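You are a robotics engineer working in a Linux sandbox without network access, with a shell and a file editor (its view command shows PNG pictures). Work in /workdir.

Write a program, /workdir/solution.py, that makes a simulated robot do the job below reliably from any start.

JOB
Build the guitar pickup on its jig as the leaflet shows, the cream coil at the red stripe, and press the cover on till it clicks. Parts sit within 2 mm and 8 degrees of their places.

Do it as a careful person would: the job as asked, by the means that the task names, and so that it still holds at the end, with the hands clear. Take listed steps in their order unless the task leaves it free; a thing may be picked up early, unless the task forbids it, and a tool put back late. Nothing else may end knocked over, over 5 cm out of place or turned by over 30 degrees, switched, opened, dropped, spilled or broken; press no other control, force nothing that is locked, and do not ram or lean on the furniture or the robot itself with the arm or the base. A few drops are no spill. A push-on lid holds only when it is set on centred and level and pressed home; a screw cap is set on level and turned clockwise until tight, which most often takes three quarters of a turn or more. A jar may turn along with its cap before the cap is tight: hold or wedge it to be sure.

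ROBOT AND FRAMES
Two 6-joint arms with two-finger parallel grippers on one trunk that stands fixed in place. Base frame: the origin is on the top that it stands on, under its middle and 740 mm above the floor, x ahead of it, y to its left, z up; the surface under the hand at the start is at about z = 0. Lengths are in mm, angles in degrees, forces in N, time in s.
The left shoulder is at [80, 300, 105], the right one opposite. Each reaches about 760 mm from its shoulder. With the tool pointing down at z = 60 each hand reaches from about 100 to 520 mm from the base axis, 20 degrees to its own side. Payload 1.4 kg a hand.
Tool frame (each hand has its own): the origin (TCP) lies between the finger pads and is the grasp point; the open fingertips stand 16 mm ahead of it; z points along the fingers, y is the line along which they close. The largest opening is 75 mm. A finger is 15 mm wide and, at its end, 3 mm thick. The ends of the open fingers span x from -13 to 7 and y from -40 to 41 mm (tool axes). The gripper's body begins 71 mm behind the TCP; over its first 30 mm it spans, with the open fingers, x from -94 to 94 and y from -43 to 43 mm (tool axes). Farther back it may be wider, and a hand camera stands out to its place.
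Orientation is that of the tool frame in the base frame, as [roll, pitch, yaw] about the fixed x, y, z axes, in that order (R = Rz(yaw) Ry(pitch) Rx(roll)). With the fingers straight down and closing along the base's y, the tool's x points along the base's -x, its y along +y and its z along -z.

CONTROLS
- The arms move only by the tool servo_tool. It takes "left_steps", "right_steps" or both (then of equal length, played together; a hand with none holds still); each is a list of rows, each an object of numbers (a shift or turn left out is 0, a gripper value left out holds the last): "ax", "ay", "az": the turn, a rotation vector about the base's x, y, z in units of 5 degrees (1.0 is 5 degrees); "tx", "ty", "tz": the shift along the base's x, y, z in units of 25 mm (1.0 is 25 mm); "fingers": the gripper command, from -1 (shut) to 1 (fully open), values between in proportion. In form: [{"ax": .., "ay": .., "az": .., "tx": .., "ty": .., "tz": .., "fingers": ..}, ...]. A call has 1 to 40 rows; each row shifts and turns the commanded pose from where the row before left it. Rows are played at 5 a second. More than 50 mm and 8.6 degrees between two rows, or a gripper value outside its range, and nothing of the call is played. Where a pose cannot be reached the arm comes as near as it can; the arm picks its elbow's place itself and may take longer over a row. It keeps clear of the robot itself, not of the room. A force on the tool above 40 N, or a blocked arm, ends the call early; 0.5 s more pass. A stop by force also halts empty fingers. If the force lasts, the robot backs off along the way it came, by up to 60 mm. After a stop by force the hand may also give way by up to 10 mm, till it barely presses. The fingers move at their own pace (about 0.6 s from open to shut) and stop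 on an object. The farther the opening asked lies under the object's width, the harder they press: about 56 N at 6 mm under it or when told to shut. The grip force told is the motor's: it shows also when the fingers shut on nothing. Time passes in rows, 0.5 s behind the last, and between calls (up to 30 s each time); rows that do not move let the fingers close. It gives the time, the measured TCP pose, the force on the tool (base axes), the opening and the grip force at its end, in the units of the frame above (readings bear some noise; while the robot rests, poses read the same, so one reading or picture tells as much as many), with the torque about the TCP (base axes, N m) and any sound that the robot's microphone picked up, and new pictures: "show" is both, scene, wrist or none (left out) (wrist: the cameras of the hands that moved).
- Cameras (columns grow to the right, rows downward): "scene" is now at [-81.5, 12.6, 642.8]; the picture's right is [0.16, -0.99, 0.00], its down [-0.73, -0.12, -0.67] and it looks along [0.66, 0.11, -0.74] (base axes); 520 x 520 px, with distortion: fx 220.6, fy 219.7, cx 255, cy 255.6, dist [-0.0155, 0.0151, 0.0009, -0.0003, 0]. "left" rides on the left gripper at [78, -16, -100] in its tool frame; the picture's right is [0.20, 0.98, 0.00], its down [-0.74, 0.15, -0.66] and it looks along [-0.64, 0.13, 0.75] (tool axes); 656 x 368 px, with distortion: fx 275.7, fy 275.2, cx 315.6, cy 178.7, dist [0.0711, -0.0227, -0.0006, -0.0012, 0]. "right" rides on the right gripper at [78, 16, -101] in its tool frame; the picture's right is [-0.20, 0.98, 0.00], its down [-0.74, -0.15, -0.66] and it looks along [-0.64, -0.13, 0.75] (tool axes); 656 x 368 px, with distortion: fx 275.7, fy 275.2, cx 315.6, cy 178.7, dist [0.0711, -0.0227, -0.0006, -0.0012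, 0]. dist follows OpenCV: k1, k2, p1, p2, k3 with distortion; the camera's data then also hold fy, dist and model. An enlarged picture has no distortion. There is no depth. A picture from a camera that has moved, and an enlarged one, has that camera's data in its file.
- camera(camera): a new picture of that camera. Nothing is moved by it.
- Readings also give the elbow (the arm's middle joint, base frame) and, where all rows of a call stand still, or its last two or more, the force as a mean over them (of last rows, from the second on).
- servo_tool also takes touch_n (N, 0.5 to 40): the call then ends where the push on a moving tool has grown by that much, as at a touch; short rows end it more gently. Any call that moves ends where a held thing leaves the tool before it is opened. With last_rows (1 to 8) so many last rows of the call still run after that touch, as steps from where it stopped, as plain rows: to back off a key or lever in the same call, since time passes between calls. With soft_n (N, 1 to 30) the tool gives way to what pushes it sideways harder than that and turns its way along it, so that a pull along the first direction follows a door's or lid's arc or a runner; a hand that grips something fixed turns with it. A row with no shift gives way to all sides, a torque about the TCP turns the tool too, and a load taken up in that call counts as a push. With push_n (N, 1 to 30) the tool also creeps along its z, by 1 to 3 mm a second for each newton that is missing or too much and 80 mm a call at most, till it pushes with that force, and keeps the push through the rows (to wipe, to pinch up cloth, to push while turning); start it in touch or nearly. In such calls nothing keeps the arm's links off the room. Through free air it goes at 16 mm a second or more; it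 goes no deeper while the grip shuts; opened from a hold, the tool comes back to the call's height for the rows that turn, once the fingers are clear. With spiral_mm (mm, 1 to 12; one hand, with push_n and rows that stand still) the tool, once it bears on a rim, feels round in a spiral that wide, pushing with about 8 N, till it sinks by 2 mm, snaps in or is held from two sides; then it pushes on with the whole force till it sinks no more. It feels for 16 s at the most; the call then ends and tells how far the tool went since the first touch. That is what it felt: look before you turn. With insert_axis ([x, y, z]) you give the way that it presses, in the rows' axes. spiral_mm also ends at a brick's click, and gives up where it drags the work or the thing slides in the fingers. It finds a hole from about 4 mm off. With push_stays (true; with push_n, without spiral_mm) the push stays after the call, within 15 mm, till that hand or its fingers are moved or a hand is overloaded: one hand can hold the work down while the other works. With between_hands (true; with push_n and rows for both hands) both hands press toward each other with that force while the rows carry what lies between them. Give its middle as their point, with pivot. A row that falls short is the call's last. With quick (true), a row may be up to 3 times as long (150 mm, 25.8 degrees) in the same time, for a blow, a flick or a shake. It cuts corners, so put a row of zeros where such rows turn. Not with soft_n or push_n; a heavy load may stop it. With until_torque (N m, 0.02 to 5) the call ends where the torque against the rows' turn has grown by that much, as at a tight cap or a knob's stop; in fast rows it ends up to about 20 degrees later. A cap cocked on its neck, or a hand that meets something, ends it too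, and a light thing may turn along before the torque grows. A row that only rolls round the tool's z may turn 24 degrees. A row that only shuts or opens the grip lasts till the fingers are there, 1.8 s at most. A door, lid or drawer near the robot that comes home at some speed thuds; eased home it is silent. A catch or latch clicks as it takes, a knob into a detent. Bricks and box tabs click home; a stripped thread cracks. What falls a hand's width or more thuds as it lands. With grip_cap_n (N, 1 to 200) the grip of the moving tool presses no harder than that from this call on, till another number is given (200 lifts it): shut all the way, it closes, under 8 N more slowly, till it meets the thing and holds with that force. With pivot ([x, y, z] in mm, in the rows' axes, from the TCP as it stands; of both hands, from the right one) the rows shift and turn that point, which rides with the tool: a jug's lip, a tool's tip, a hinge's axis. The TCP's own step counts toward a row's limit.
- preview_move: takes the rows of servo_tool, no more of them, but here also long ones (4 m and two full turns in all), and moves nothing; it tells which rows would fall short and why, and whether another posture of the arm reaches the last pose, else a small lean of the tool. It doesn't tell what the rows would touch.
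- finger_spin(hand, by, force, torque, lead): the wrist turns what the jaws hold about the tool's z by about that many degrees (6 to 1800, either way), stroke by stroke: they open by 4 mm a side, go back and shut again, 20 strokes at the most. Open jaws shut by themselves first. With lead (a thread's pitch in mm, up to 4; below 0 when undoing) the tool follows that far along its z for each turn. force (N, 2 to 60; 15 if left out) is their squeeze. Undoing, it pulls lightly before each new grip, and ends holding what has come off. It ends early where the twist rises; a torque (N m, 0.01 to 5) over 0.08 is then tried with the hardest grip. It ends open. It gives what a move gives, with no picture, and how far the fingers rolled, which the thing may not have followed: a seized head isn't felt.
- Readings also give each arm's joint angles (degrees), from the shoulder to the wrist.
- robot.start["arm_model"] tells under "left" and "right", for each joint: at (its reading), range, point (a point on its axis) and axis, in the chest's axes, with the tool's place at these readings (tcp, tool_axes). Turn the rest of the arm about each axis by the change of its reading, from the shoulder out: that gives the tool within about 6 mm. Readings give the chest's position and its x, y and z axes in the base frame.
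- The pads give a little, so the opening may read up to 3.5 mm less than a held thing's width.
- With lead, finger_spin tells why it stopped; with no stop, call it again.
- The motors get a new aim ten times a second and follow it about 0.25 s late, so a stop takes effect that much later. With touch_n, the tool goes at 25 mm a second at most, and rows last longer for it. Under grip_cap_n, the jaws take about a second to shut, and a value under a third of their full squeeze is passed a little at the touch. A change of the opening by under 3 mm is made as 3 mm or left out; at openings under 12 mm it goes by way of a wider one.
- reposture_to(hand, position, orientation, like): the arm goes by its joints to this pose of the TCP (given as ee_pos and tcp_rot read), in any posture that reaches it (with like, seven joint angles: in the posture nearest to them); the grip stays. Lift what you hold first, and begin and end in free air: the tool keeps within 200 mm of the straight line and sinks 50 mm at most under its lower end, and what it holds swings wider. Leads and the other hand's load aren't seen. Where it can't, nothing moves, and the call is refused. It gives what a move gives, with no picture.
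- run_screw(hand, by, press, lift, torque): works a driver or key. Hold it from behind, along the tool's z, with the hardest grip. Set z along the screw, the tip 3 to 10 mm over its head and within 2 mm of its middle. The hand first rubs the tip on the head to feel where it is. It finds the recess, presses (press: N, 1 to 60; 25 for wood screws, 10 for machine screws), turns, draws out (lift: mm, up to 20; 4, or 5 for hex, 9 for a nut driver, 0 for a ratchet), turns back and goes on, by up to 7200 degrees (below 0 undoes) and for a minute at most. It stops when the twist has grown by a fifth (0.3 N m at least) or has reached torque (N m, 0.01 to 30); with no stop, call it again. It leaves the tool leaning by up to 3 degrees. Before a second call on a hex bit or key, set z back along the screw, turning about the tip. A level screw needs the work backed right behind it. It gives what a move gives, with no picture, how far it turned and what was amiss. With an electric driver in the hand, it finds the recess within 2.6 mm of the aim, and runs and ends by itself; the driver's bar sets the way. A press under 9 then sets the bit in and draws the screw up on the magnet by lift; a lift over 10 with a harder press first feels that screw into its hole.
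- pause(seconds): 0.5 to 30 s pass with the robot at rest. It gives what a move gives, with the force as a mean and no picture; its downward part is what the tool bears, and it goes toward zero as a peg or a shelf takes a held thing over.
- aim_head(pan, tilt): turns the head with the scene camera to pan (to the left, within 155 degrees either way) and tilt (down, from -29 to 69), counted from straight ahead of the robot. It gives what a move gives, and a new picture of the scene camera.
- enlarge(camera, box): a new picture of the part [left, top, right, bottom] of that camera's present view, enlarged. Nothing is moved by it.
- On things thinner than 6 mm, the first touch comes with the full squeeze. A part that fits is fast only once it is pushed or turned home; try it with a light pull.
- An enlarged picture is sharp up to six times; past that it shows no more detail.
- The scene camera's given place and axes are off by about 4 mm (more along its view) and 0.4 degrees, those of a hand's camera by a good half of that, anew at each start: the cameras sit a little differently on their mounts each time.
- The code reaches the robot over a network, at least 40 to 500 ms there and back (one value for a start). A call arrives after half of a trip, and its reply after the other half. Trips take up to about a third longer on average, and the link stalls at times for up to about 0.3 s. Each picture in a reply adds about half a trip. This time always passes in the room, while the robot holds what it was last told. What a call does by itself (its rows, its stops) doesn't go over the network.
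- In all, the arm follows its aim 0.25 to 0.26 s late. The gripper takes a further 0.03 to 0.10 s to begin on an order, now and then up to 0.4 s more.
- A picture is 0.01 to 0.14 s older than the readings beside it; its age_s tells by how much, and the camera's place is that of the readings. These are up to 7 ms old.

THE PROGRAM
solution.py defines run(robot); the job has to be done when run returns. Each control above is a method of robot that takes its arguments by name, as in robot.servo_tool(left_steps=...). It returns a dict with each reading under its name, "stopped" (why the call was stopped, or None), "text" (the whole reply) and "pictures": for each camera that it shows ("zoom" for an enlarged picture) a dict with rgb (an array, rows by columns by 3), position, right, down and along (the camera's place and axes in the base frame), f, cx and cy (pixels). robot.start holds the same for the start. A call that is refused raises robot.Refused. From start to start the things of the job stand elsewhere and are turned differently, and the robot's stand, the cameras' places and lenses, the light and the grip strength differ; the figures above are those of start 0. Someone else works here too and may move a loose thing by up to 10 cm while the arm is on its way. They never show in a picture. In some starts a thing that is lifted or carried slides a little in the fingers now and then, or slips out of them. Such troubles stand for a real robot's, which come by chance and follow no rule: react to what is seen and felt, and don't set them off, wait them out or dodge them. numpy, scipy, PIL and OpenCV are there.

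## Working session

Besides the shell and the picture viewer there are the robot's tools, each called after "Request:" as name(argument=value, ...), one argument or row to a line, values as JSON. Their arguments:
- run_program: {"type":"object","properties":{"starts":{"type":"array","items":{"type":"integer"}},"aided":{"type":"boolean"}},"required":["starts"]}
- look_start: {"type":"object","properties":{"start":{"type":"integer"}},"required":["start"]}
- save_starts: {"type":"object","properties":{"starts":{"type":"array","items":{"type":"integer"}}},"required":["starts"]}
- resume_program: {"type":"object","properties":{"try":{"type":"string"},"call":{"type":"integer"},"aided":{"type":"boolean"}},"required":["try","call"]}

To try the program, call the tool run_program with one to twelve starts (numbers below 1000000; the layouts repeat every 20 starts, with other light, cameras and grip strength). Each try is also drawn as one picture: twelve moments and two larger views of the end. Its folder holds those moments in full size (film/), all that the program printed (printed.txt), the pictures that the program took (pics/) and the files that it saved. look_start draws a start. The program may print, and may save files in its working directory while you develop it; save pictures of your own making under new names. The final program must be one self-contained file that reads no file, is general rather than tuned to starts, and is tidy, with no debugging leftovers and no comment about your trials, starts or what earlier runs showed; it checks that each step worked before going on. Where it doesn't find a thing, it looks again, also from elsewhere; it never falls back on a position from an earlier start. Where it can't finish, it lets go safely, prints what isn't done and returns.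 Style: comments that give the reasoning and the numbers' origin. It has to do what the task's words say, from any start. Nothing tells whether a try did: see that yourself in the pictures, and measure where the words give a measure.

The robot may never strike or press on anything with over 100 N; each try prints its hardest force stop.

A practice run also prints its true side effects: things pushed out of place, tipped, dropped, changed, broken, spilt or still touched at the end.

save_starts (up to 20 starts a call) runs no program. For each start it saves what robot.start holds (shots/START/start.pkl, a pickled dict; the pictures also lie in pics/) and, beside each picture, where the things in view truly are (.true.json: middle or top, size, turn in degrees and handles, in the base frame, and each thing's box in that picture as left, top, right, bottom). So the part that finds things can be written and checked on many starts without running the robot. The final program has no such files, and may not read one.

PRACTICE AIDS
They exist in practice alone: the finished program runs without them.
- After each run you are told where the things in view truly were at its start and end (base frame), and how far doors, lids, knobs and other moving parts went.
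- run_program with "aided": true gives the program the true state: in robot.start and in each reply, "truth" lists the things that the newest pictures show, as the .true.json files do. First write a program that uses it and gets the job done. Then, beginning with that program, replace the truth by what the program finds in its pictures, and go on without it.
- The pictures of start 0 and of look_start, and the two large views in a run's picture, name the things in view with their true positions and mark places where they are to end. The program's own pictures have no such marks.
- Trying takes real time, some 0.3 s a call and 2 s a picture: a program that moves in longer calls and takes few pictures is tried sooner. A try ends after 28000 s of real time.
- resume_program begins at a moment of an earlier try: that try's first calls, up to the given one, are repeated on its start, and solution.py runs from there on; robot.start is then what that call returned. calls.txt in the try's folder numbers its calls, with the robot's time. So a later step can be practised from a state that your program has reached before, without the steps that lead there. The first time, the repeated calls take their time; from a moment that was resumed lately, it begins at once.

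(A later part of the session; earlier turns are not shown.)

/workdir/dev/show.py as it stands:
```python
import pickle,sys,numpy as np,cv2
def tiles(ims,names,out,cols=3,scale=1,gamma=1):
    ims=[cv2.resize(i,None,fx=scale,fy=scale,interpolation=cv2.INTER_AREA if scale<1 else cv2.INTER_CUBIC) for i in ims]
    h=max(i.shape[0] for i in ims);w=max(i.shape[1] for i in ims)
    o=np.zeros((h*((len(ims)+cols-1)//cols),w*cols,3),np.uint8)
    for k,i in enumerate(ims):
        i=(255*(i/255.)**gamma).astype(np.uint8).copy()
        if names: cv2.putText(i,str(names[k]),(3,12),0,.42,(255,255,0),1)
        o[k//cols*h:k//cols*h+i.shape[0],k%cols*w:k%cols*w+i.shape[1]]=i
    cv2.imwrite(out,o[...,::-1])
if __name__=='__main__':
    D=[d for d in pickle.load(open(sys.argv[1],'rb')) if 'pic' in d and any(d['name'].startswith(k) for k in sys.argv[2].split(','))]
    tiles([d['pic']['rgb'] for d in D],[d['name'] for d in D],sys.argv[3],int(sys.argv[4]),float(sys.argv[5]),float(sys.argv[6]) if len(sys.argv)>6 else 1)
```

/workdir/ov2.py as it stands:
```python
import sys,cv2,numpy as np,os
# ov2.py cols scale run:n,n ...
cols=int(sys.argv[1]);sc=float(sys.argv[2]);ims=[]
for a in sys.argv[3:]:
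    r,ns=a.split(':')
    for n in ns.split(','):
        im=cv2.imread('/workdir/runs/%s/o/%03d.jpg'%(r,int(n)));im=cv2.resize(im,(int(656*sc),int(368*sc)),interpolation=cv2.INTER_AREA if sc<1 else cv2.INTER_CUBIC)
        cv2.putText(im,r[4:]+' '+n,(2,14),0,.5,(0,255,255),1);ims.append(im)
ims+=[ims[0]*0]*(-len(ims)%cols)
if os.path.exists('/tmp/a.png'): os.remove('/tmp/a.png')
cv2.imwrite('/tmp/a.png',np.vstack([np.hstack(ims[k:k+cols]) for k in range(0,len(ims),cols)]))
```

```bash
cd /workdir; cat dev/src/g_find.py
```

```text
# ---------------------------------------------------------------- finding things

NEAR_CORNER, FAR_CORNER = np.array([20, -560]), np.array([540, 560])   # the table before both hands


def on_table(p):
    """Whether the place is so far within the mapped table that the clutter round it is known."""
    return np.all((p[:2] > NEAR_CORNER + 25) & (p[:2] < FAR_CORNER - 25))


def tiles_of(view):
    """Overlapping boxes, a sixth of the view wide, that cover the table."""
    X = np.array([(x, y, 0) for x, y in itertools.product(*np.linspace(NEAR_CORNER, FAR_CORNER, 40).T)])
    uv, w = view.pixel(X).clip(0, view.size), int(view.size[0] / 6) + 1

    def starts(values):
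        return np.linspace(values.min(), values.max() - w, int(np.ceil((np.ptp(values) - 6) / (w - 6)))).astype(int).tolist()

    return [[left, top, left + w, top + w] for top in starts(uv[:, 1])
            for left in starts(uv[np.abs(uv[:, 1] - top - w / 2) < w / 2 + 1, 0])]


def overhead(views, scale=1.75):
    """Pictures taken from one place, joined and redrawn as if the camera looked straight down on the
    table, at scale pixels to the millimetre: as many as the scene camera has when enlarged six times."""
    eye = views[0].p
    size = np.round((FAR_CORNER - NEAR_CORNER)[::-1] * scale).astype(int)
    f, c, R = scale * eye[2], (FAR_CORNER - eye[:2])[::-1] * scale, np.c_[-EY, -EX, -EZ]
    total = np.zeros((size[1], size[0], 4), np.float32)
    for view in views:
        H = matrix(view.f, view.c) @ view.T[:3, :3].T @ R @ np.linalg.inv(matrix(f, c))
        # Each picture fades out toward its border, so that seams make no edges.
        u, v = (np.minimum(np.arange(n), np.arange(n)[::-1]).clip(0, 25).astype(np.float32) for n in view.size)
        weighted = np.dstack([view.rgb, np.ones_like(view.rgb[..., 0])]) * np.outer(v, u)[..., None]
        total += cv2.warpPerspective(weighted, H, tuple(size), flags=cv2.INTER_CUBIC | cv2.WARP_INVERSE_MAP)
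    top = View(dict(rgb=(total[..., :3] / np.maximum(total[..., 3:], 1)).round().clip(0, 255), f=f, cx=c[0], cy=c[1],
                    position=eye, right=R[:, 0], down=R[:, 1], along=R[:, 2]))
    top.foreign = grown(np.pad(total[2:-2, 2:-2, 3] < 1, 2, constant_values=True), 4)
    return top


def matrix(f, c):
    return np.array([[f, 0, c[0]], [0, f, c[1]], [0, 0, 1]])


def grown(mask, by):
    return cv2.dilate(mask.astype(np.uint8), cv2.getStructuringElement(cv2.MORPH_ELLIPSE, (2 * int(by) + 1,) * 2))


def blobs(mask, least):
    """The pixels (column, row) of each connected part of the mask with more than least of them, largest first."""
    n, labels, stats, _ = cv2.connectedComponentsWithStats(mask.astype(np.uint8))
    area = stats[:, cv2.CC_STAT_AREA]
    return [np.argwhere(labels == k)[:, ::-1] for k in np.argsort(-area) if k and area[k] > least]


class Relief:
    """How high the table is covered, in cells of 1 mm."""

    def __init__(self, bodies=()):
        self.heights = np.zeros(FAR_CORNER - NEAR_CORNER, np.float32)
        tops = [carry(body.T, corners) for body in bodies for _, _, corners in body.shape.solids]
        for X in sorted(tops, key=lambda X: X[:, 2].max()):
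            self.cover(X, X[:, 2].max())
        # What stands right at a wall is not to count as standing on it.
        self.heights = cv2.erode(self.heights, np.ones((3, 3)))
        for board in (body for body in bodies if body.shape is POLE_BOARD.shape):
            for x, y in RACK_HOLES:
                self.cover(carry(board.T, circle(3.6, 0, x, y)), BOARD_TOP)

    def cover(self, X, height):
        outline = cv2.convexHull(np.round((X[:, :2] - NEAR_CORNER)[:, ::-1]).astype(np.int32))
        cv2.fillConvexPoly(self.heights, outline, float(height))

    def over(self, X):
        """The points' heights over what lies under them."""
        cell = np.round(X[..., :2] - NEAR_CORNER).astype(int).clip(0, np.array(self.heights.shape) - 1)
        return X[..., 2] - self.heights[cell[..., 0], cell[..., 1]]

    gap = over

    def landings(self, body, eye):
        """The poses along the line of sight at which the body rests on something, the highest first."""
        X = body.skin()
        way = (eye - body.p) / (eye - body.p)[2]
        lifts = np.arange(56, -0.1, -0.5) - X[:, 2].min()
        gaps = self.over(X + lifts[:, None, None] * way).min(1)
        runs = itertools.groupby(range(len(gaps)), lambda k: abs(gaps[k]) < 0.8)
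        best = [min(run, key=lambda k: abs(gaps[k])) for close, run in runs if close]
        return [nudged(body.T, np.r_[(lifts[k] - gaps[k]) * way, 0, 0, 0]) for k in best]

    def bears(self, body):
        """Whether the body's middle lies over or between the places where it touches something; a tilted
        body needs a prop as well."""
        X = body.skin()
        slack = 0.6 + 0.06 * body.shape.radius   # what an error of 3.5 degrees makes
        touching = np.min([self.over(X + d) for d in circle(2.5, 0, n=6)], axis=0) < slack
        if not touching.any() or not lies_flat(body.T) and np.ptp(X[touching, 2]) < slack + 1:
            return False
        hull = cv2.convexHull(X[touching, :2].astype(np.float32))
        return cv2.pointPolygonTest(hull, tuple(body.p[:2].tolist()), True) > -slack / 2


CHANCE = 0.3   # how well a model's edges are confirmed in clutter where the thing is not


def unexplained(view, shrink, known, blind=()):
    """The view's maps without the edges of the known things, and low where no part can be or be seen."""
    maps = view.maps(shrink, blind, CHANCE / 2)
    known = [body for body in known if view.shows(body)]
    masks = np.zeros((8,) + maps.shape[1:], np.uint8)
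    for body in known:
        E = body.shape.edges[seen_rows(view, body, [(other, 0.2) for other in known], 3000)]
        ends = [view.pixel(carry(body.T, E[:, :3] + k * body.shape.step / 2 * E[:, 3:6])) for k in SIGNS]
        for _, _, corners in body.shape.solids:
            hull = cv2.convexHull(view.pixel(carry(body.T, corners)).astype(np.float32))[:, 0]
            ends = np.r_[ends[0], hull], np.r_[ends[1], np.roll(hull, 1, 0)]
        way = way_of((ends[1] - ends[0])[:, ::-1] * [1, -1])
        lines = np.round((np.stack(ends, 1).clip(-9999, 9999) + 0.5) / shrink - 0.5).astype(np.int32)
        for k, mask in enumerate(masks):
            cv2.polylines(mask, lines[(way - k + 1) % 8 < 3], False, 1, int(np.clip(2 * view.scale(body.p) / shrink, 3, 7)))
    maps[:8] = np.where(masks, np.minimum(maps[:8], CHANCE), maps[:8])
    maps[:, cv2.resize(view.foreign, maps.shape[:0:-1], interpolation=cv2.INTER_NEAREST) > 0] = 0
    return maps


def sightings(view, maps, shrink, shape, turns, cells, reach):
    """Rough poses with one of these turns, the best first, at which the maps show the shape within reach
    mm of the cells."""
    out, body = [], Body(np.eye(4), shape)
    for centre in cells:
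        r = reach * view.scale(centre)
        scores = []
        for R in turns:
            body.T = pose(R, centre)
            X, which, weight = template(view, [body], (), 70, -r)
            scores.append(shift_scores(maps, view.pixel(X), which, weight, r, shrink))
        scores = np.array(scores)
        for score, u, v in peaks(scores.max(0), 60, 0.2):
            p = view.on_level(view.pixel(centre) + shrink * (np.array([u, v]) - scores.shape[1] // 2), centre[2])
            out.append((score, pose(turns[scores[:, v, u].argmax()], p)))
    kept = []
    for score, T in sorted(out, key=lambda sighting: -sighting[0]):
        # One thing makes many peaks: the best three stand for it.
        apart = norm(np.reshape([other[:3, 3] for other in kept], (-1, 3)) - T[:3, 3])
        if apart.min(initial=99) > 2.5 and (apart < 1.3 * shape.radius).sum() < 3:
            kept.append(T)
    return kept


def lies_flat(T):
    return np.abs(T[2, :3]).max() > np.cos(np.radians(3))


def fallen(thing):
    return thing.kind is POLE and abs(thing.T[2, 2]) < 0.5


def levelled(R):
    """R, tipped till the axis that is nearest to upright is quite so."""
    up = R[:, np.abs(R[2]).argmax()]
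    up = up * np.sign(up[2])
    return turn(unit(cross(up, EZ)) * angle(up, EZ)) @ R


def streak(view, maps, shrink, pole, screens):
    """A pole's side mirrors the room as stripes along it, which can outshine its outline. Gives how well (0 to 1)
    such stripes fill the pole and end round it, and the pose within 2.5 mm at which they do so best."""
    axis = pole.T[:3, 2]
    across = cross(axis, unit(view.p - pole.p))
    along, aside = np.array(list(itertools.product(np.arange(-12, 13, 1.5), (-4.5, -3.6, -2, -1, 0, 1, 2, 3.6, 4.5)))).T
    X = pole.p + np.outer(along, axis) + np.outer(aside, unit(across))
    clear, middle = ~hidden(view, X, screens) & view.sees(X), np.abs(aside) < 3
    zones = [clear & zone for zone in (middle & (np.abs(along) < 8), ~middle, middle & (along > 10), middle & (along < -10))]
    if norm(across) < 0.6 or zones[0].sum() < 15 or not np.any(zones[1:]):
        return 0.0, pole.T
    way = way_of(np.diff(view.pixel([pole.p, pole.p + axis]), axis=0)[:, ::-1] * [1, -1]).repeat(len(X))
    within, *around = (shift_scores(maps, view.pixel(X[zone]), way, np.ones(zone.sum()), 2.5 * view.scale(pole.p), shrink)
                       for zone in zones if zone.any())
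    score, u, v = peaks(within - np.max(around, axis=0), 1, -2)[0]
    uv = view.pixel(pole.p) + shrink * (np.array([u, v]) - len(within) // 2)
    return score, pose(pole.T[:3, :3], view.on_level(uv, pole.p[2]))


def judge(view, maps, shrink, thing, relief, screens):
    """Fits a roughly placed thing, lets it come to rest, and notes how sure (0 to 1) the sighting is."""
    flat = lies_flat(thing.T)
    cov = spread(2, 0.2 if flat else 8, 4, 0.3)
    Fit({thing: cov}, [(view, thing, ())], (5, 4, 3, 2.5) if flat else (7, 6, 5, 4, 3, 2.5))
    best = 0.0, thing.T
    for thing.T in relief.landings(thing, view.p):
        fit = Fit({thing: cov}, [(view, thing, screens)], (3, 2.5, 2))
        X, which, weight = template(view, [thing], screens, 200)
        # Any straight edge confirms one side of a thing, so the weaker side counts twice.
        left = (X - thing.p) @ cross(thing.T[:3, thing.kind.half.argmax()], thing.p - view.p) > 0
        sides = [shift_scores(maps, view.pixel(X[side]), which[side], weight[side], 0, shrink).item() for side in (left, ~left)]
        fresh = (sum(sides) + min(sides)) / 3
        if fallen(thing):
            stripes, T = streak(view, maps, shrink, thing, screens)
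            log('     streak %.2f %.2f' % (fresh, stripes)) if os.environ.get('V') else 0  #D
            # A highlight may lie 2 mm off the middle, so a fair outline tells the place better.
            fresh, thing.T = max(fresh, stripes), T if stripes > fresh + 0.25 else thing.T
        # What is hidden tells little either way. Lying poles and tilted things are rarer, and have
        # more ways to fit by chance.
        sure = CHANCE + ((fit.share[thing] + 2 * fresh) / 3 - CHANCE) * share_in_sight(view, thing, screens) ** 0.5
        sure -= 0.2 * (not relief.bears(thing))
        sure -= 0.03 * (not flat) if thing.kind is not POLE else 0.09 if not flat else 0.05 * fallen(thing)
        log('     ', thing.p, thing.T[2, :3], '%.2f %.2f %.2f' % (fit.share[thing], fresh, share_in_sight(view, thing, screens)), relief.bears(thing), '%.2f' % sure) if os.environ.get('V') else 0  #D
        best = max(best, (sure, thing.T), key=lambda b: b[0])
    thing.sure, thing.T = best
    thing.cov = spread(2.5, 0.7, 3, 0.4) if flat else spread(3, 5, 4, 2)
    thing.colour = colour_of(view, thing, screens)


def colour_of(view, thing, screens=()):
    """The colour of a coil, a pole or a bar, or "other" where it has none that its kind comes in."""
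    def shown(X):
        X = carry(thing.T, X)
        clear = ~hidden(view, X, [screen for screen in screens if screen[0] is not thing])
        return view.colours(view.pixel(X[clear] if clear.any() else X))

    if thing.kind is BOBBIN:
        # A cream flange is about as bright as the brightest things in a picture, and has a yellowness of 0.3.
        # A black one is a fifth as bright but for glare, which is white.
        rgb = np.median(shown(stadium(60, 11.5, 5.6 * np.sign((view.p - thing.p) @ thing.T[:3, 2]))), axis=0)
        value = rgb.mean() / np.percentile(view.image[::8, ::8].mean(2), 92)
        thing.value = value  #D
        return "cream" if value > 0.5 and tints(rgb)[1] > 0.14 else "black"
    if thing.kind is POLE:
        # Gold has a yellowness over 1 but for its highlights; silver has 0.5 at most, where it mirrors wood.
        up = thing.T[2, 2]
        rgb = shown(circle(1.0, 9 * np.sign(up), n=8) if abs(up) > 0.7 else np.vstack([circle(1.4, z, n=6) for z in range(-7, 8)]))
        value = np.percentile(tints(rgb)[1], 70)
        thing.value = value  #D
        return "gold" if value > 0.66 else "silver" if value > -0.15 else "other"
    if thing.kind in (MAGNET, SPACER):
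        a, b = tints(np.median(shown(np.outer(np.linspace(-25, 25, 25), EX)), axis=0))
        return "grey" if max(abs(a), abs(b)) < 0.24 else "wood" if 0.1 < a < 0.48 and 0.24 < b < 0.72 else "other"
    return None


def covered(view, seat, screens):
    """Whether something lies or stands at the seat's hole. The bare flange round it is of one colour within 0.3."""
    coil = seat.parent.part
    L = circle(5.3, 5.52, seat.link[0, 3], n=24)
    X = carry(coil.T, L[norm(np.abs(L[:, :2]) - [20, 0]) > 2.2])   # but for the pins' holes
    X = X[view.sees(X) & ~hidden(view, X, [screen for screen in screens if screen[0].carrier])]
    c = np.log(view.colours(view.pixel(X)) + 15) if len(X) else np.zeros((1, 3))
    return (np.abs(c - np.median(c, axis=0)).max(1) > 0.4).sum() > 1


def filling(view, seat, screens):
    """The colour of the pole in the seat's hole, or None where it is hidden or shows the coil's dark copper."""
    X = carry(seat.T, np.r_[circle(0.6, 8.5, n=4), circle(1.4, 8.5, n=10)])
    X = X[view.sees(X) & ~hidden(view, X, screens)]
    if len(X) < 9:
        return None
    rgb = np.median(view.colours(view.pixel(X)), axis=0)
    a, b = tints(rgb)
    log('   filling %.2f %.2f %.2f' % (a, b, rgb.mean() / np.percentile(view.image[::8, ::8].mean(2), 92)))  #D
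    # Copper has a redness over 0.8 and as much yellowness; gold has twice as much yellowness as redness.
    return None if a > 0.35 and a > 0.65 * b or rgb.mean() < 12 else "gold" if b > 0.55 else "silver"


# How sure a sighting is that chance hardly ever makes, that counts as a thing, or that is worth a closer look.
CLEAR, LIKELY, DOUBTFUL = 0.58, 0.45, 0.35


def detect(view, kind, cells, reach, known, most, clutter, blind=(), expected=()):
    """Up to most things of that kind near the cells, the surest first. The expected poses are favoured."""
    shrink = max(1, round(np.median([view.scale(c) for c in cells]) * (0.55 if kind is POLE else 1.1)))
    maps, relief = unexplained(view, shrink, known, blind), Relief(known)
    screens = [(body, 0.2) for body in list(known) + list(blind) if view.shows(body)]
    found = {}

    def weigh(poses, favour=0.0):
        for thing in (Thing(kind, T) for T in poses):
            judge(view, maps, shrink, thing, relief, screens)
            # The tray's and the leaflet's lines look like a bar. A plug's pin or a stretch of lead looks like a
            # pole, but has more of the plug or the lead at its end, be it only in the picture.
            false = np.mean(clutter.over(thing.skin() * [1, 1, 0]) < -20) > 0.3
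            if kind is POLE:
                false |= clutter.over(carry(thing.T, np.outer(np.linspace(-16, 16, 9), EZ)) * [1, 1, 0]).min() < 0
                sleeve = carry(thing.T, np.vstack([circle(5, z, n=6) for z in range(-16, 17, 4)]))
                thing.sure -= 0.15 * (clutter.over(view.on_level(view.pixel(sleeve), 3) * [1, 1, 0]).min() < 0)
            if thing.sure > DOUBTFUL and thing.colour in kind.colours and on_table(thing.p) and not false:
                found[thing] = thing.sure + favour

    weigh(expected, 0.05)
    for turns in kind.rests if sum(thing.sure > CLEAR for thing in found) < most else ():
        weigh(sightings(view, maps, shrink, kind.shape, turns, cells, reach)[:3 * most + 3])
    out, taken = [], view.cover((), 2)
    for thing in sorted(found, key=found.get)[::-1]:
        mask = view.cover([thing], 2)
        if len(out) < most and (mask & taken).sum() < 0.2 * mask.sum():
            out.append(thing)
            taken |= grown(mask, 1)
    return out


def find_fixtures(top, before, seated):
    """The jig and the two boards, or None. They lie flat on the table, which also sets the camera's height
    and tilt. Where they were before is tried first."""
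    maps, out, screens = top.maps(5), [], [(part, 0.2) for part in seated]
    cells = [np.array([300, y, 0.0]) for y in (-345, -115, 115, 345)]

    def fits(thing):
        return agreement(top, [thing], screens, seek(top, thing, spread(5, 0.01, 4, 0.01), [thing], screens)) > 0.5

    for k, kind in enumerate((JIG, POLE_BOARD, COIL_BOARD)):
        thing = Thing(kind, before[k].T if before else at(), steady=True)
        if not (before and fits(thing)):
            thing.T = (sightings(top, maps, 5, kind.shape, kind.rests[0], cells, 150) + [at()])[0]
            if not fits(thing):
                return None
        out.append(thing)
        maps[:, top.cover([thing], 5) > 0] = 0
    free = {thing: spread(3, 0.01, 2, 0.01) for thing in out} | {top: spread(0.01, 0.4, 0.01, 5)}
    fit = Fit(free, [(top, thing, screens) for thing in out], (4, 3, 2.5, 2, 2))
    log('fixtures', shares(fit), offset(top.T, top.told))  #D
    return out


def find_leaflet(view):
    """The leaflet as a slab: the brightest large patch, whose lower edge stands on the table."""
    light = view.image.min(2)
    X = view.on_level(np.moveaxis(np.indices(light.shape)[::-1], 0, -1), 0)
    ahead = (X[..., 0] > 300) & (np.abs(X[..., 1]) < 0.5 * X[..., 0] + 250) & (X[..., 0] < 1400)
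    for uv in blobs(ahead & (light > 0.8 * np.percentile(light[ahead], 93)), 2000)[:1]:
        hull = view.on_level(cv2.convexHull(uv.astype(np.int32))[:, 0], 0)
        a, b = (hull[(hull[:, 0] + k * hull[:, 1] / 2).argmin()] for k in SIGNS)
        # It is 420 by 297 mm and leans back by 25 degrees; a little less is on the safe side.
        foot, head = (rect(60, norm(b - a) + 8, z, x=27 + 0.42 * z) for z in (0, 280))
        return [Body(at(*(a + b) / 2, heading(b - a) - 90), Shape(9).body(foot, head, weight=0))]
    return []


def find_clutter(top, fixtures, leaflets):
    """The leads (9 mm high) and the tray (26 mm): long patches of strong red, blue or yellow. The table
    behind the leaflet's foot counts like the tray."""
    a, b = tints(top.image)
    relief, scale = Relief(), top.scale(np.zeros(3))
    mask = np.zeros(a.shape, np.float32)
    free = (top.foreign | grown(top.cover(fixtures), 3)) == 0
    # Gold and copper are yellow too, but no part is over 90 mm long.
    for colour, least in ((a - b > 0.7, 30), (b < -0.35, 30), ((b > 1.0) & (a < 0.5), 100)):
        colour &= free
        for uv in blobs(grown(colour, 4 * scale), 300 * scale ** 2):
            if max(cv2.minAreaRect(uv.astype(np.float32))[1]) > least * scale:
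                uv = uv[colour[uv[:, 1], uv[:, 0]]]
                mask[uv[:, 1], uv[:, 0]] = 26 if len(uv) > 3000 * scale ** 2 else 9
    # The tray is filled in where other things lie in it.
    mask[cv2.morphologyEx((mask > 20).astype(np.uint8), cv2.MORPH_CLOSE, np.ones((61, 61))) > 0] = 26
    top.foreign |= grown(mask > 0, 2.5 * scale)
    cells = np.moveaxis(np.indices(relief.heights.shape), 0, -1) + NEAR_CORNER
    relief.heights = top.colours(top.pixel(np.dstack([cells, relief.heights])), cv2.dilate(mask, np.ones((9, 9))))[..., 0]
    for leaflet in leaflets:
        relief.cover(carry(leaflet.T, rect(300, 440, 0, x=143)), 26)
    return relief


def robot_bases():
    """Each arm's column."""
    shape = Shape(9).body(circle(48, 0, n=10), circle(48, 135, n=10), weight=0)
    return [Body(at(60, 300 * side), shape) for side in SIGNS]


def robot_parts():
    """What else the scene camera sees of the parked robot: upper arms, the foot plates' holes, the mast's foot."""
    shape = Shape(9).body(circle(60, 0, *MAST), circle(60, 1, *MAST), weight=0)
    for side in SIGNS:
        shape.body(*(circle(40, z, 65, 318 * side, 10) for z in (90, 400)), weight=0)
        for x, y in itertools.product((35, 85), (212, 253)):
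            shape.body(*(circle(6, z, x, y * side, 8) for z in (0, 1)), weight=0)
    return [Body(at(), shape)]


def cells_round(p, rings):
    """The middles of 100 mm squares on the table, in so many rings round that place."""
    steps = 100 * np.arange(-rings, rings + 1)
    cells = [np.array([p[0] + x, p[1] + y, 15]) for x in steps for y in steps]
    return [c for c in sorted(cells, key=lambda c: norm(c - p)) if on_table(c)]
```

```bash
cd /workdir; python3 ov2.py 3 1.0 035_start11:188,194,195,196,197; python3 -c "
from PIL import Image
print(Image.open('/tmp/a.png').size)"
```

```text
(1968, 736)
```

View /tmp/a.png

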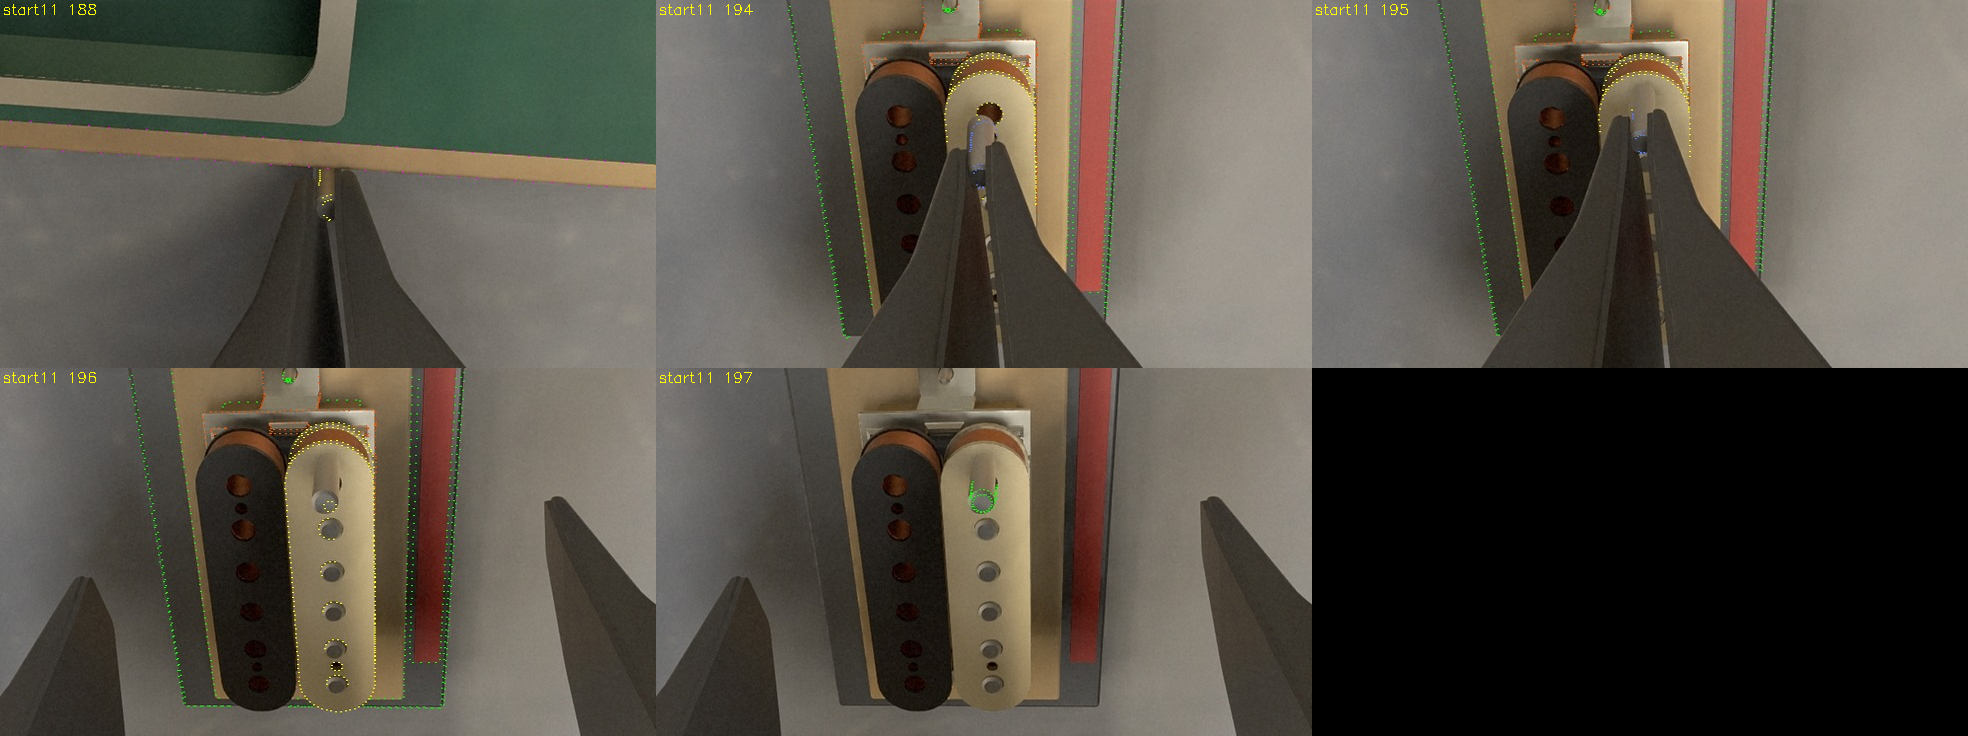

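```bash
cd /workdir; cat dev/lib.py; cat dev/t_placed.py; ls runs/035_start11/o | head -20; ls runs/035_start11/o | wc -l; du -sh runs; df -h /workdir | tail -1
```

```text
import glob,os,pickle,json,time,sys
os.environ.setdefault('OMP_NUM_THREADS','1');os.environ.setdefault('OPENBLAS_NUM_THREADS','1')
_d=os.path.dirname(os.path.abspath(__file__))
for _f in sorted(glob.glob(_d+'/src/*.py')): exec(compile(open(_f).read(),_f,'exec'))
cv2.setNumThreads(1)
np.set_printoptions(precision=2,suppress=True,linewidth=170)
sys.path.insert(0,_d)
from show import tiles
def loadpic(f):
    p=json.load(open(f[:-4]+'.json'));p['rgb']=cv2.imread(f)[...,::-1];return p
def draw(view,bodies,screens=(),up=1,gamma=.75,im=None):
    if im is None:
        im=cv2.resize(view.rgb,None,fx=up,fy=up,interpolation=cv2.INTER_CUBIC);im=(255*(im/255.)**gamma).astype(np.uint8)
    C=[(0,255,0),(255,0,255),(0,255,255),(255,255,0),(255,80,0),(80,120,255)]
    for k,b in enumerate(bodies):
        rows,uv,n=seen_edges(view,b,screens,most=3000)
        for u,v in np.round((uv+.5)*up-.5).astype(int): im[v,u]=C[k%6]; im[v,min(u+1,im.shape[1]-1)]=C[k%6]
    return im
def rd(S,h): return pose(Rotation.from_euler('xyz',S[h+'_tcp_rot'],degrees=True).as_matrix(),S[h+'_ee_pos'])
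_log=[None,0]
def log(*a):
    if _log[0] is None: _log[0]=open('log.txt','w')
    print(*a,file=_log[0],flush=True)
def shares(fit): return ' '.join('%s %.2f/%d'%(nm(b),fit.share[b],n) for b,n in fit.count.items() if n>=1)
def nm(b): return [k for k,v in globals().items() if isinstance(v,Kind) and v is getattr(b,'kind',0)][0].lower() if hasattr(b,'kind') else 'finger'
def freeze(job,*rest):
    import io;f=io.BytesIO();save((job,)+rest,f,job.robot);return f.getvalue()
def snap(view,bodies,screens,state=None,fit=None):
    if not os.environ.get('NOSNAP'):
        os.makedirs('o',exist_ok=True);_log[1]+=1
        cv2.imwrite('o/%03d.jpg'%_log[1],draw(view,bodies,screens)[...,::-1],[1,92]);log('      snap',_log[1])
        if state and (sum(fit.share[b]*n for b,n in fit.count.items())<.5*sum(fit.count.values())) and len(glob.glob('o/*.pkl'))<70: open('o/%03d.pkl'%_log[1],'wb').write(state)
def from_truth(start,jig_xy):
    L=json.load(open(glob.glob(f'/workdir/runs/00[34]_start{start}/truth.json')[0]));out=[Thing(JIG,at(*jig_xy,0,-90),steady=True),Thing(POLE_BOARD,at(jig_xy[0]+5,jig_xy[1]-205,0,-90),steady=True)]
    for t in L:
        n=t['name'];c=t['centre']
        for key,kind in (('baseplate',BASEPLATE),('magnet',MAGNET),('spacer',SPACER),('bobbin',BOBBIN),('cover',COVER),('pole',POLE),('coil parts',COIL_BOARD)):
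            if key in n:
                T=at(*c,t['yaw'])
                if kind is POLE and t['tilt']>80: T=T@pose(turn([90,0,0]));T[2,3]=14.4 if c[2]>8 else 2.4
                if kind is COIL_BOARD: T[2,3]=0
                if kind is BOBBIN: T[2,3]=17.5 if c[2]>12 else 5.5
                out.append(Thing(kind,T,n.split()[0] if kind in(BOBBIN,POLE) else None,kind is COIL_BOARD))
    return out
LIMIT=2300
class Watchdog(BaseException): pass
class Counting:
    def __init__(s,r): s.t0=time.time();s.r=r;s.n=0;s.start=r.start;s.Refused=r.Refused;s.t=0
    def __getattr__(s,k):
        def f(**a):
            if s.n>1800 or time.time()-s.t0>LIMIT: raise Watchdog('WATCHDOG %d calls %d s'%(s.n,time.time()-s.t0))
            s.n+=1;r=getattr(s.r,k)(**a);s.t=r.get('t',s.t);s.last=r;return r
        return f
def _named():
    d={k:v for k,v in globals().items() if isinstance(v,(Kind,))}
    d.update({k+'.shape':v.shape for k,v in list(d.items())});d.update({'F%d'%k:f for k,f in enumerate(FINGERS)});d['PALM']=PALM;return d
def save(obj,f,robot):
    ids={id(v):k for k,v in _named().items()};ids[id(robot) if robot is not None else 0]="robot"
    P=pickle.Pickler(open(f,'wb') if isinstance(f,str) else f);P.persistent_id=lambda o:ids.get(id(o));P.dump(obj)
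def load(f,robot=None):
    d=_named();d['robot']=robot
    U=pickle.Unpickler(open(f,'rb'));U.persistent_load=lambda k:d[k];return U.load()

def _vget(s): return {k:v for k,v in s.__dict__.items() if k not in('image','maps')}
def _vset(s,d): s.__dict__.update(d);s.image=cv2.GaussianBlur(s.rgb.astype(np.float32),(0,0),.7)
View.__getstate__=_vget;View.__setstate__=_vset
def survey_data(s):
    d=pickle.load(open(glob.glob(f'/workdir/runs/02[34]_start{s}/survey.pkl')[0],'rb'))
    return View(d['scene']),[View(p) for p in d['tiles']],d['truth']
def dump(name,job,*rest):
    if not os.environ.get('NOSNAP'):
        os.makedirs('o',exist_ok=True);open('o/%03d_%s.pkl'%(_log[1],name),'wb').write(freeze(job,*rest))
Relief.__getstate__=lambda s:{'z':__import__('zlib').compress(s.heights.tobytes(),1),'shape':s.heights.shape}
def _rset(s,d): s.heights=d['heights'] if 'heights' in d else np.frombuffer(__import__('zlib').decompress(d['z']),np.float32).reshape(d['shape']).copy()
Relief.__setstate__=_rset
def note_band(arm,q,dq,brief,lead,learn):
    with open('bands.txt','a') as f: f.write(json.dumps([arm.hand,bool(learn),arm.held is not None]+[np.round(x,3).tolist() for x in(q,dq,brief*1.,lead,arm.q-q,arm.T[:3,3])])+'\n')
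def _aset(s,d):
    s.__dict__.update(d)
    if 'palm' in d: s.blind=d['fingers']+[d['palm']]
Arm.__setstate__=_aset
import sys; sys.path.insert(0,'/workdir/dev')
import os;os.environ['NOSNAP']='1'
from lib import *
import lib
from multiprocessing import Pool
def one(f):
    lib._log[0]=open('/dev/null','w')
    job,arm,part,seat=load(f)
    if part.kind is not POLE: return
    tb=job.table;view=job.view;t=time.time()
    ok=job.locate(part,seat);sh=Fit({part:spread(.15,.7,1,.8)},[(view,part,[s for s in job.screens if s[0] is not part])],(5,4,3,2.5,2)).share[part]
    part.T=seat.T
    known=tb.fixtures+tb.seated()+[part]
    tb.clutter=Relief()
    s=detect(view,POLE,[seat.T[:3,3]+11*EZ],22,known,1,tb.clutter,arm.blind)
    return f[5:-11],tb.seats.index(seat),ok,round(sh,2),[(round(float(p.sure),2),p.colour,(p.p-seat.T[:3,3]).round().tolist(),round(float(p.T[2,2]),1)) for p in s],round(time.time()-t,1)
if __name__=='__main__':
    with Pool(2) as P: R=[r for r in P.map(one,sorted(glob.glob('runs/03[12]*/o/*placed.pkl'))) if r]
    print(len(R),np.mean([r[-1] for r in R]))
    for r in R:
        if r[3]<.5 or r[4] and r[4][0][0]>.42 or not r[2]: print(*r)
000_survey.pkl
001.jpg
002.jpg
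003.jpg
004.jpg
005.jpg
006.jpg
007.jpg
008.jpg
009.jpg
010.jpg
011.jpg
012.jpg
013.jpg
014.jpg
014_placed.pkl
015.jpg
016.jpg
017.jpg
018.jpg
389
19G	runs
/dev/vda        252G   21G   61G  26% /
```

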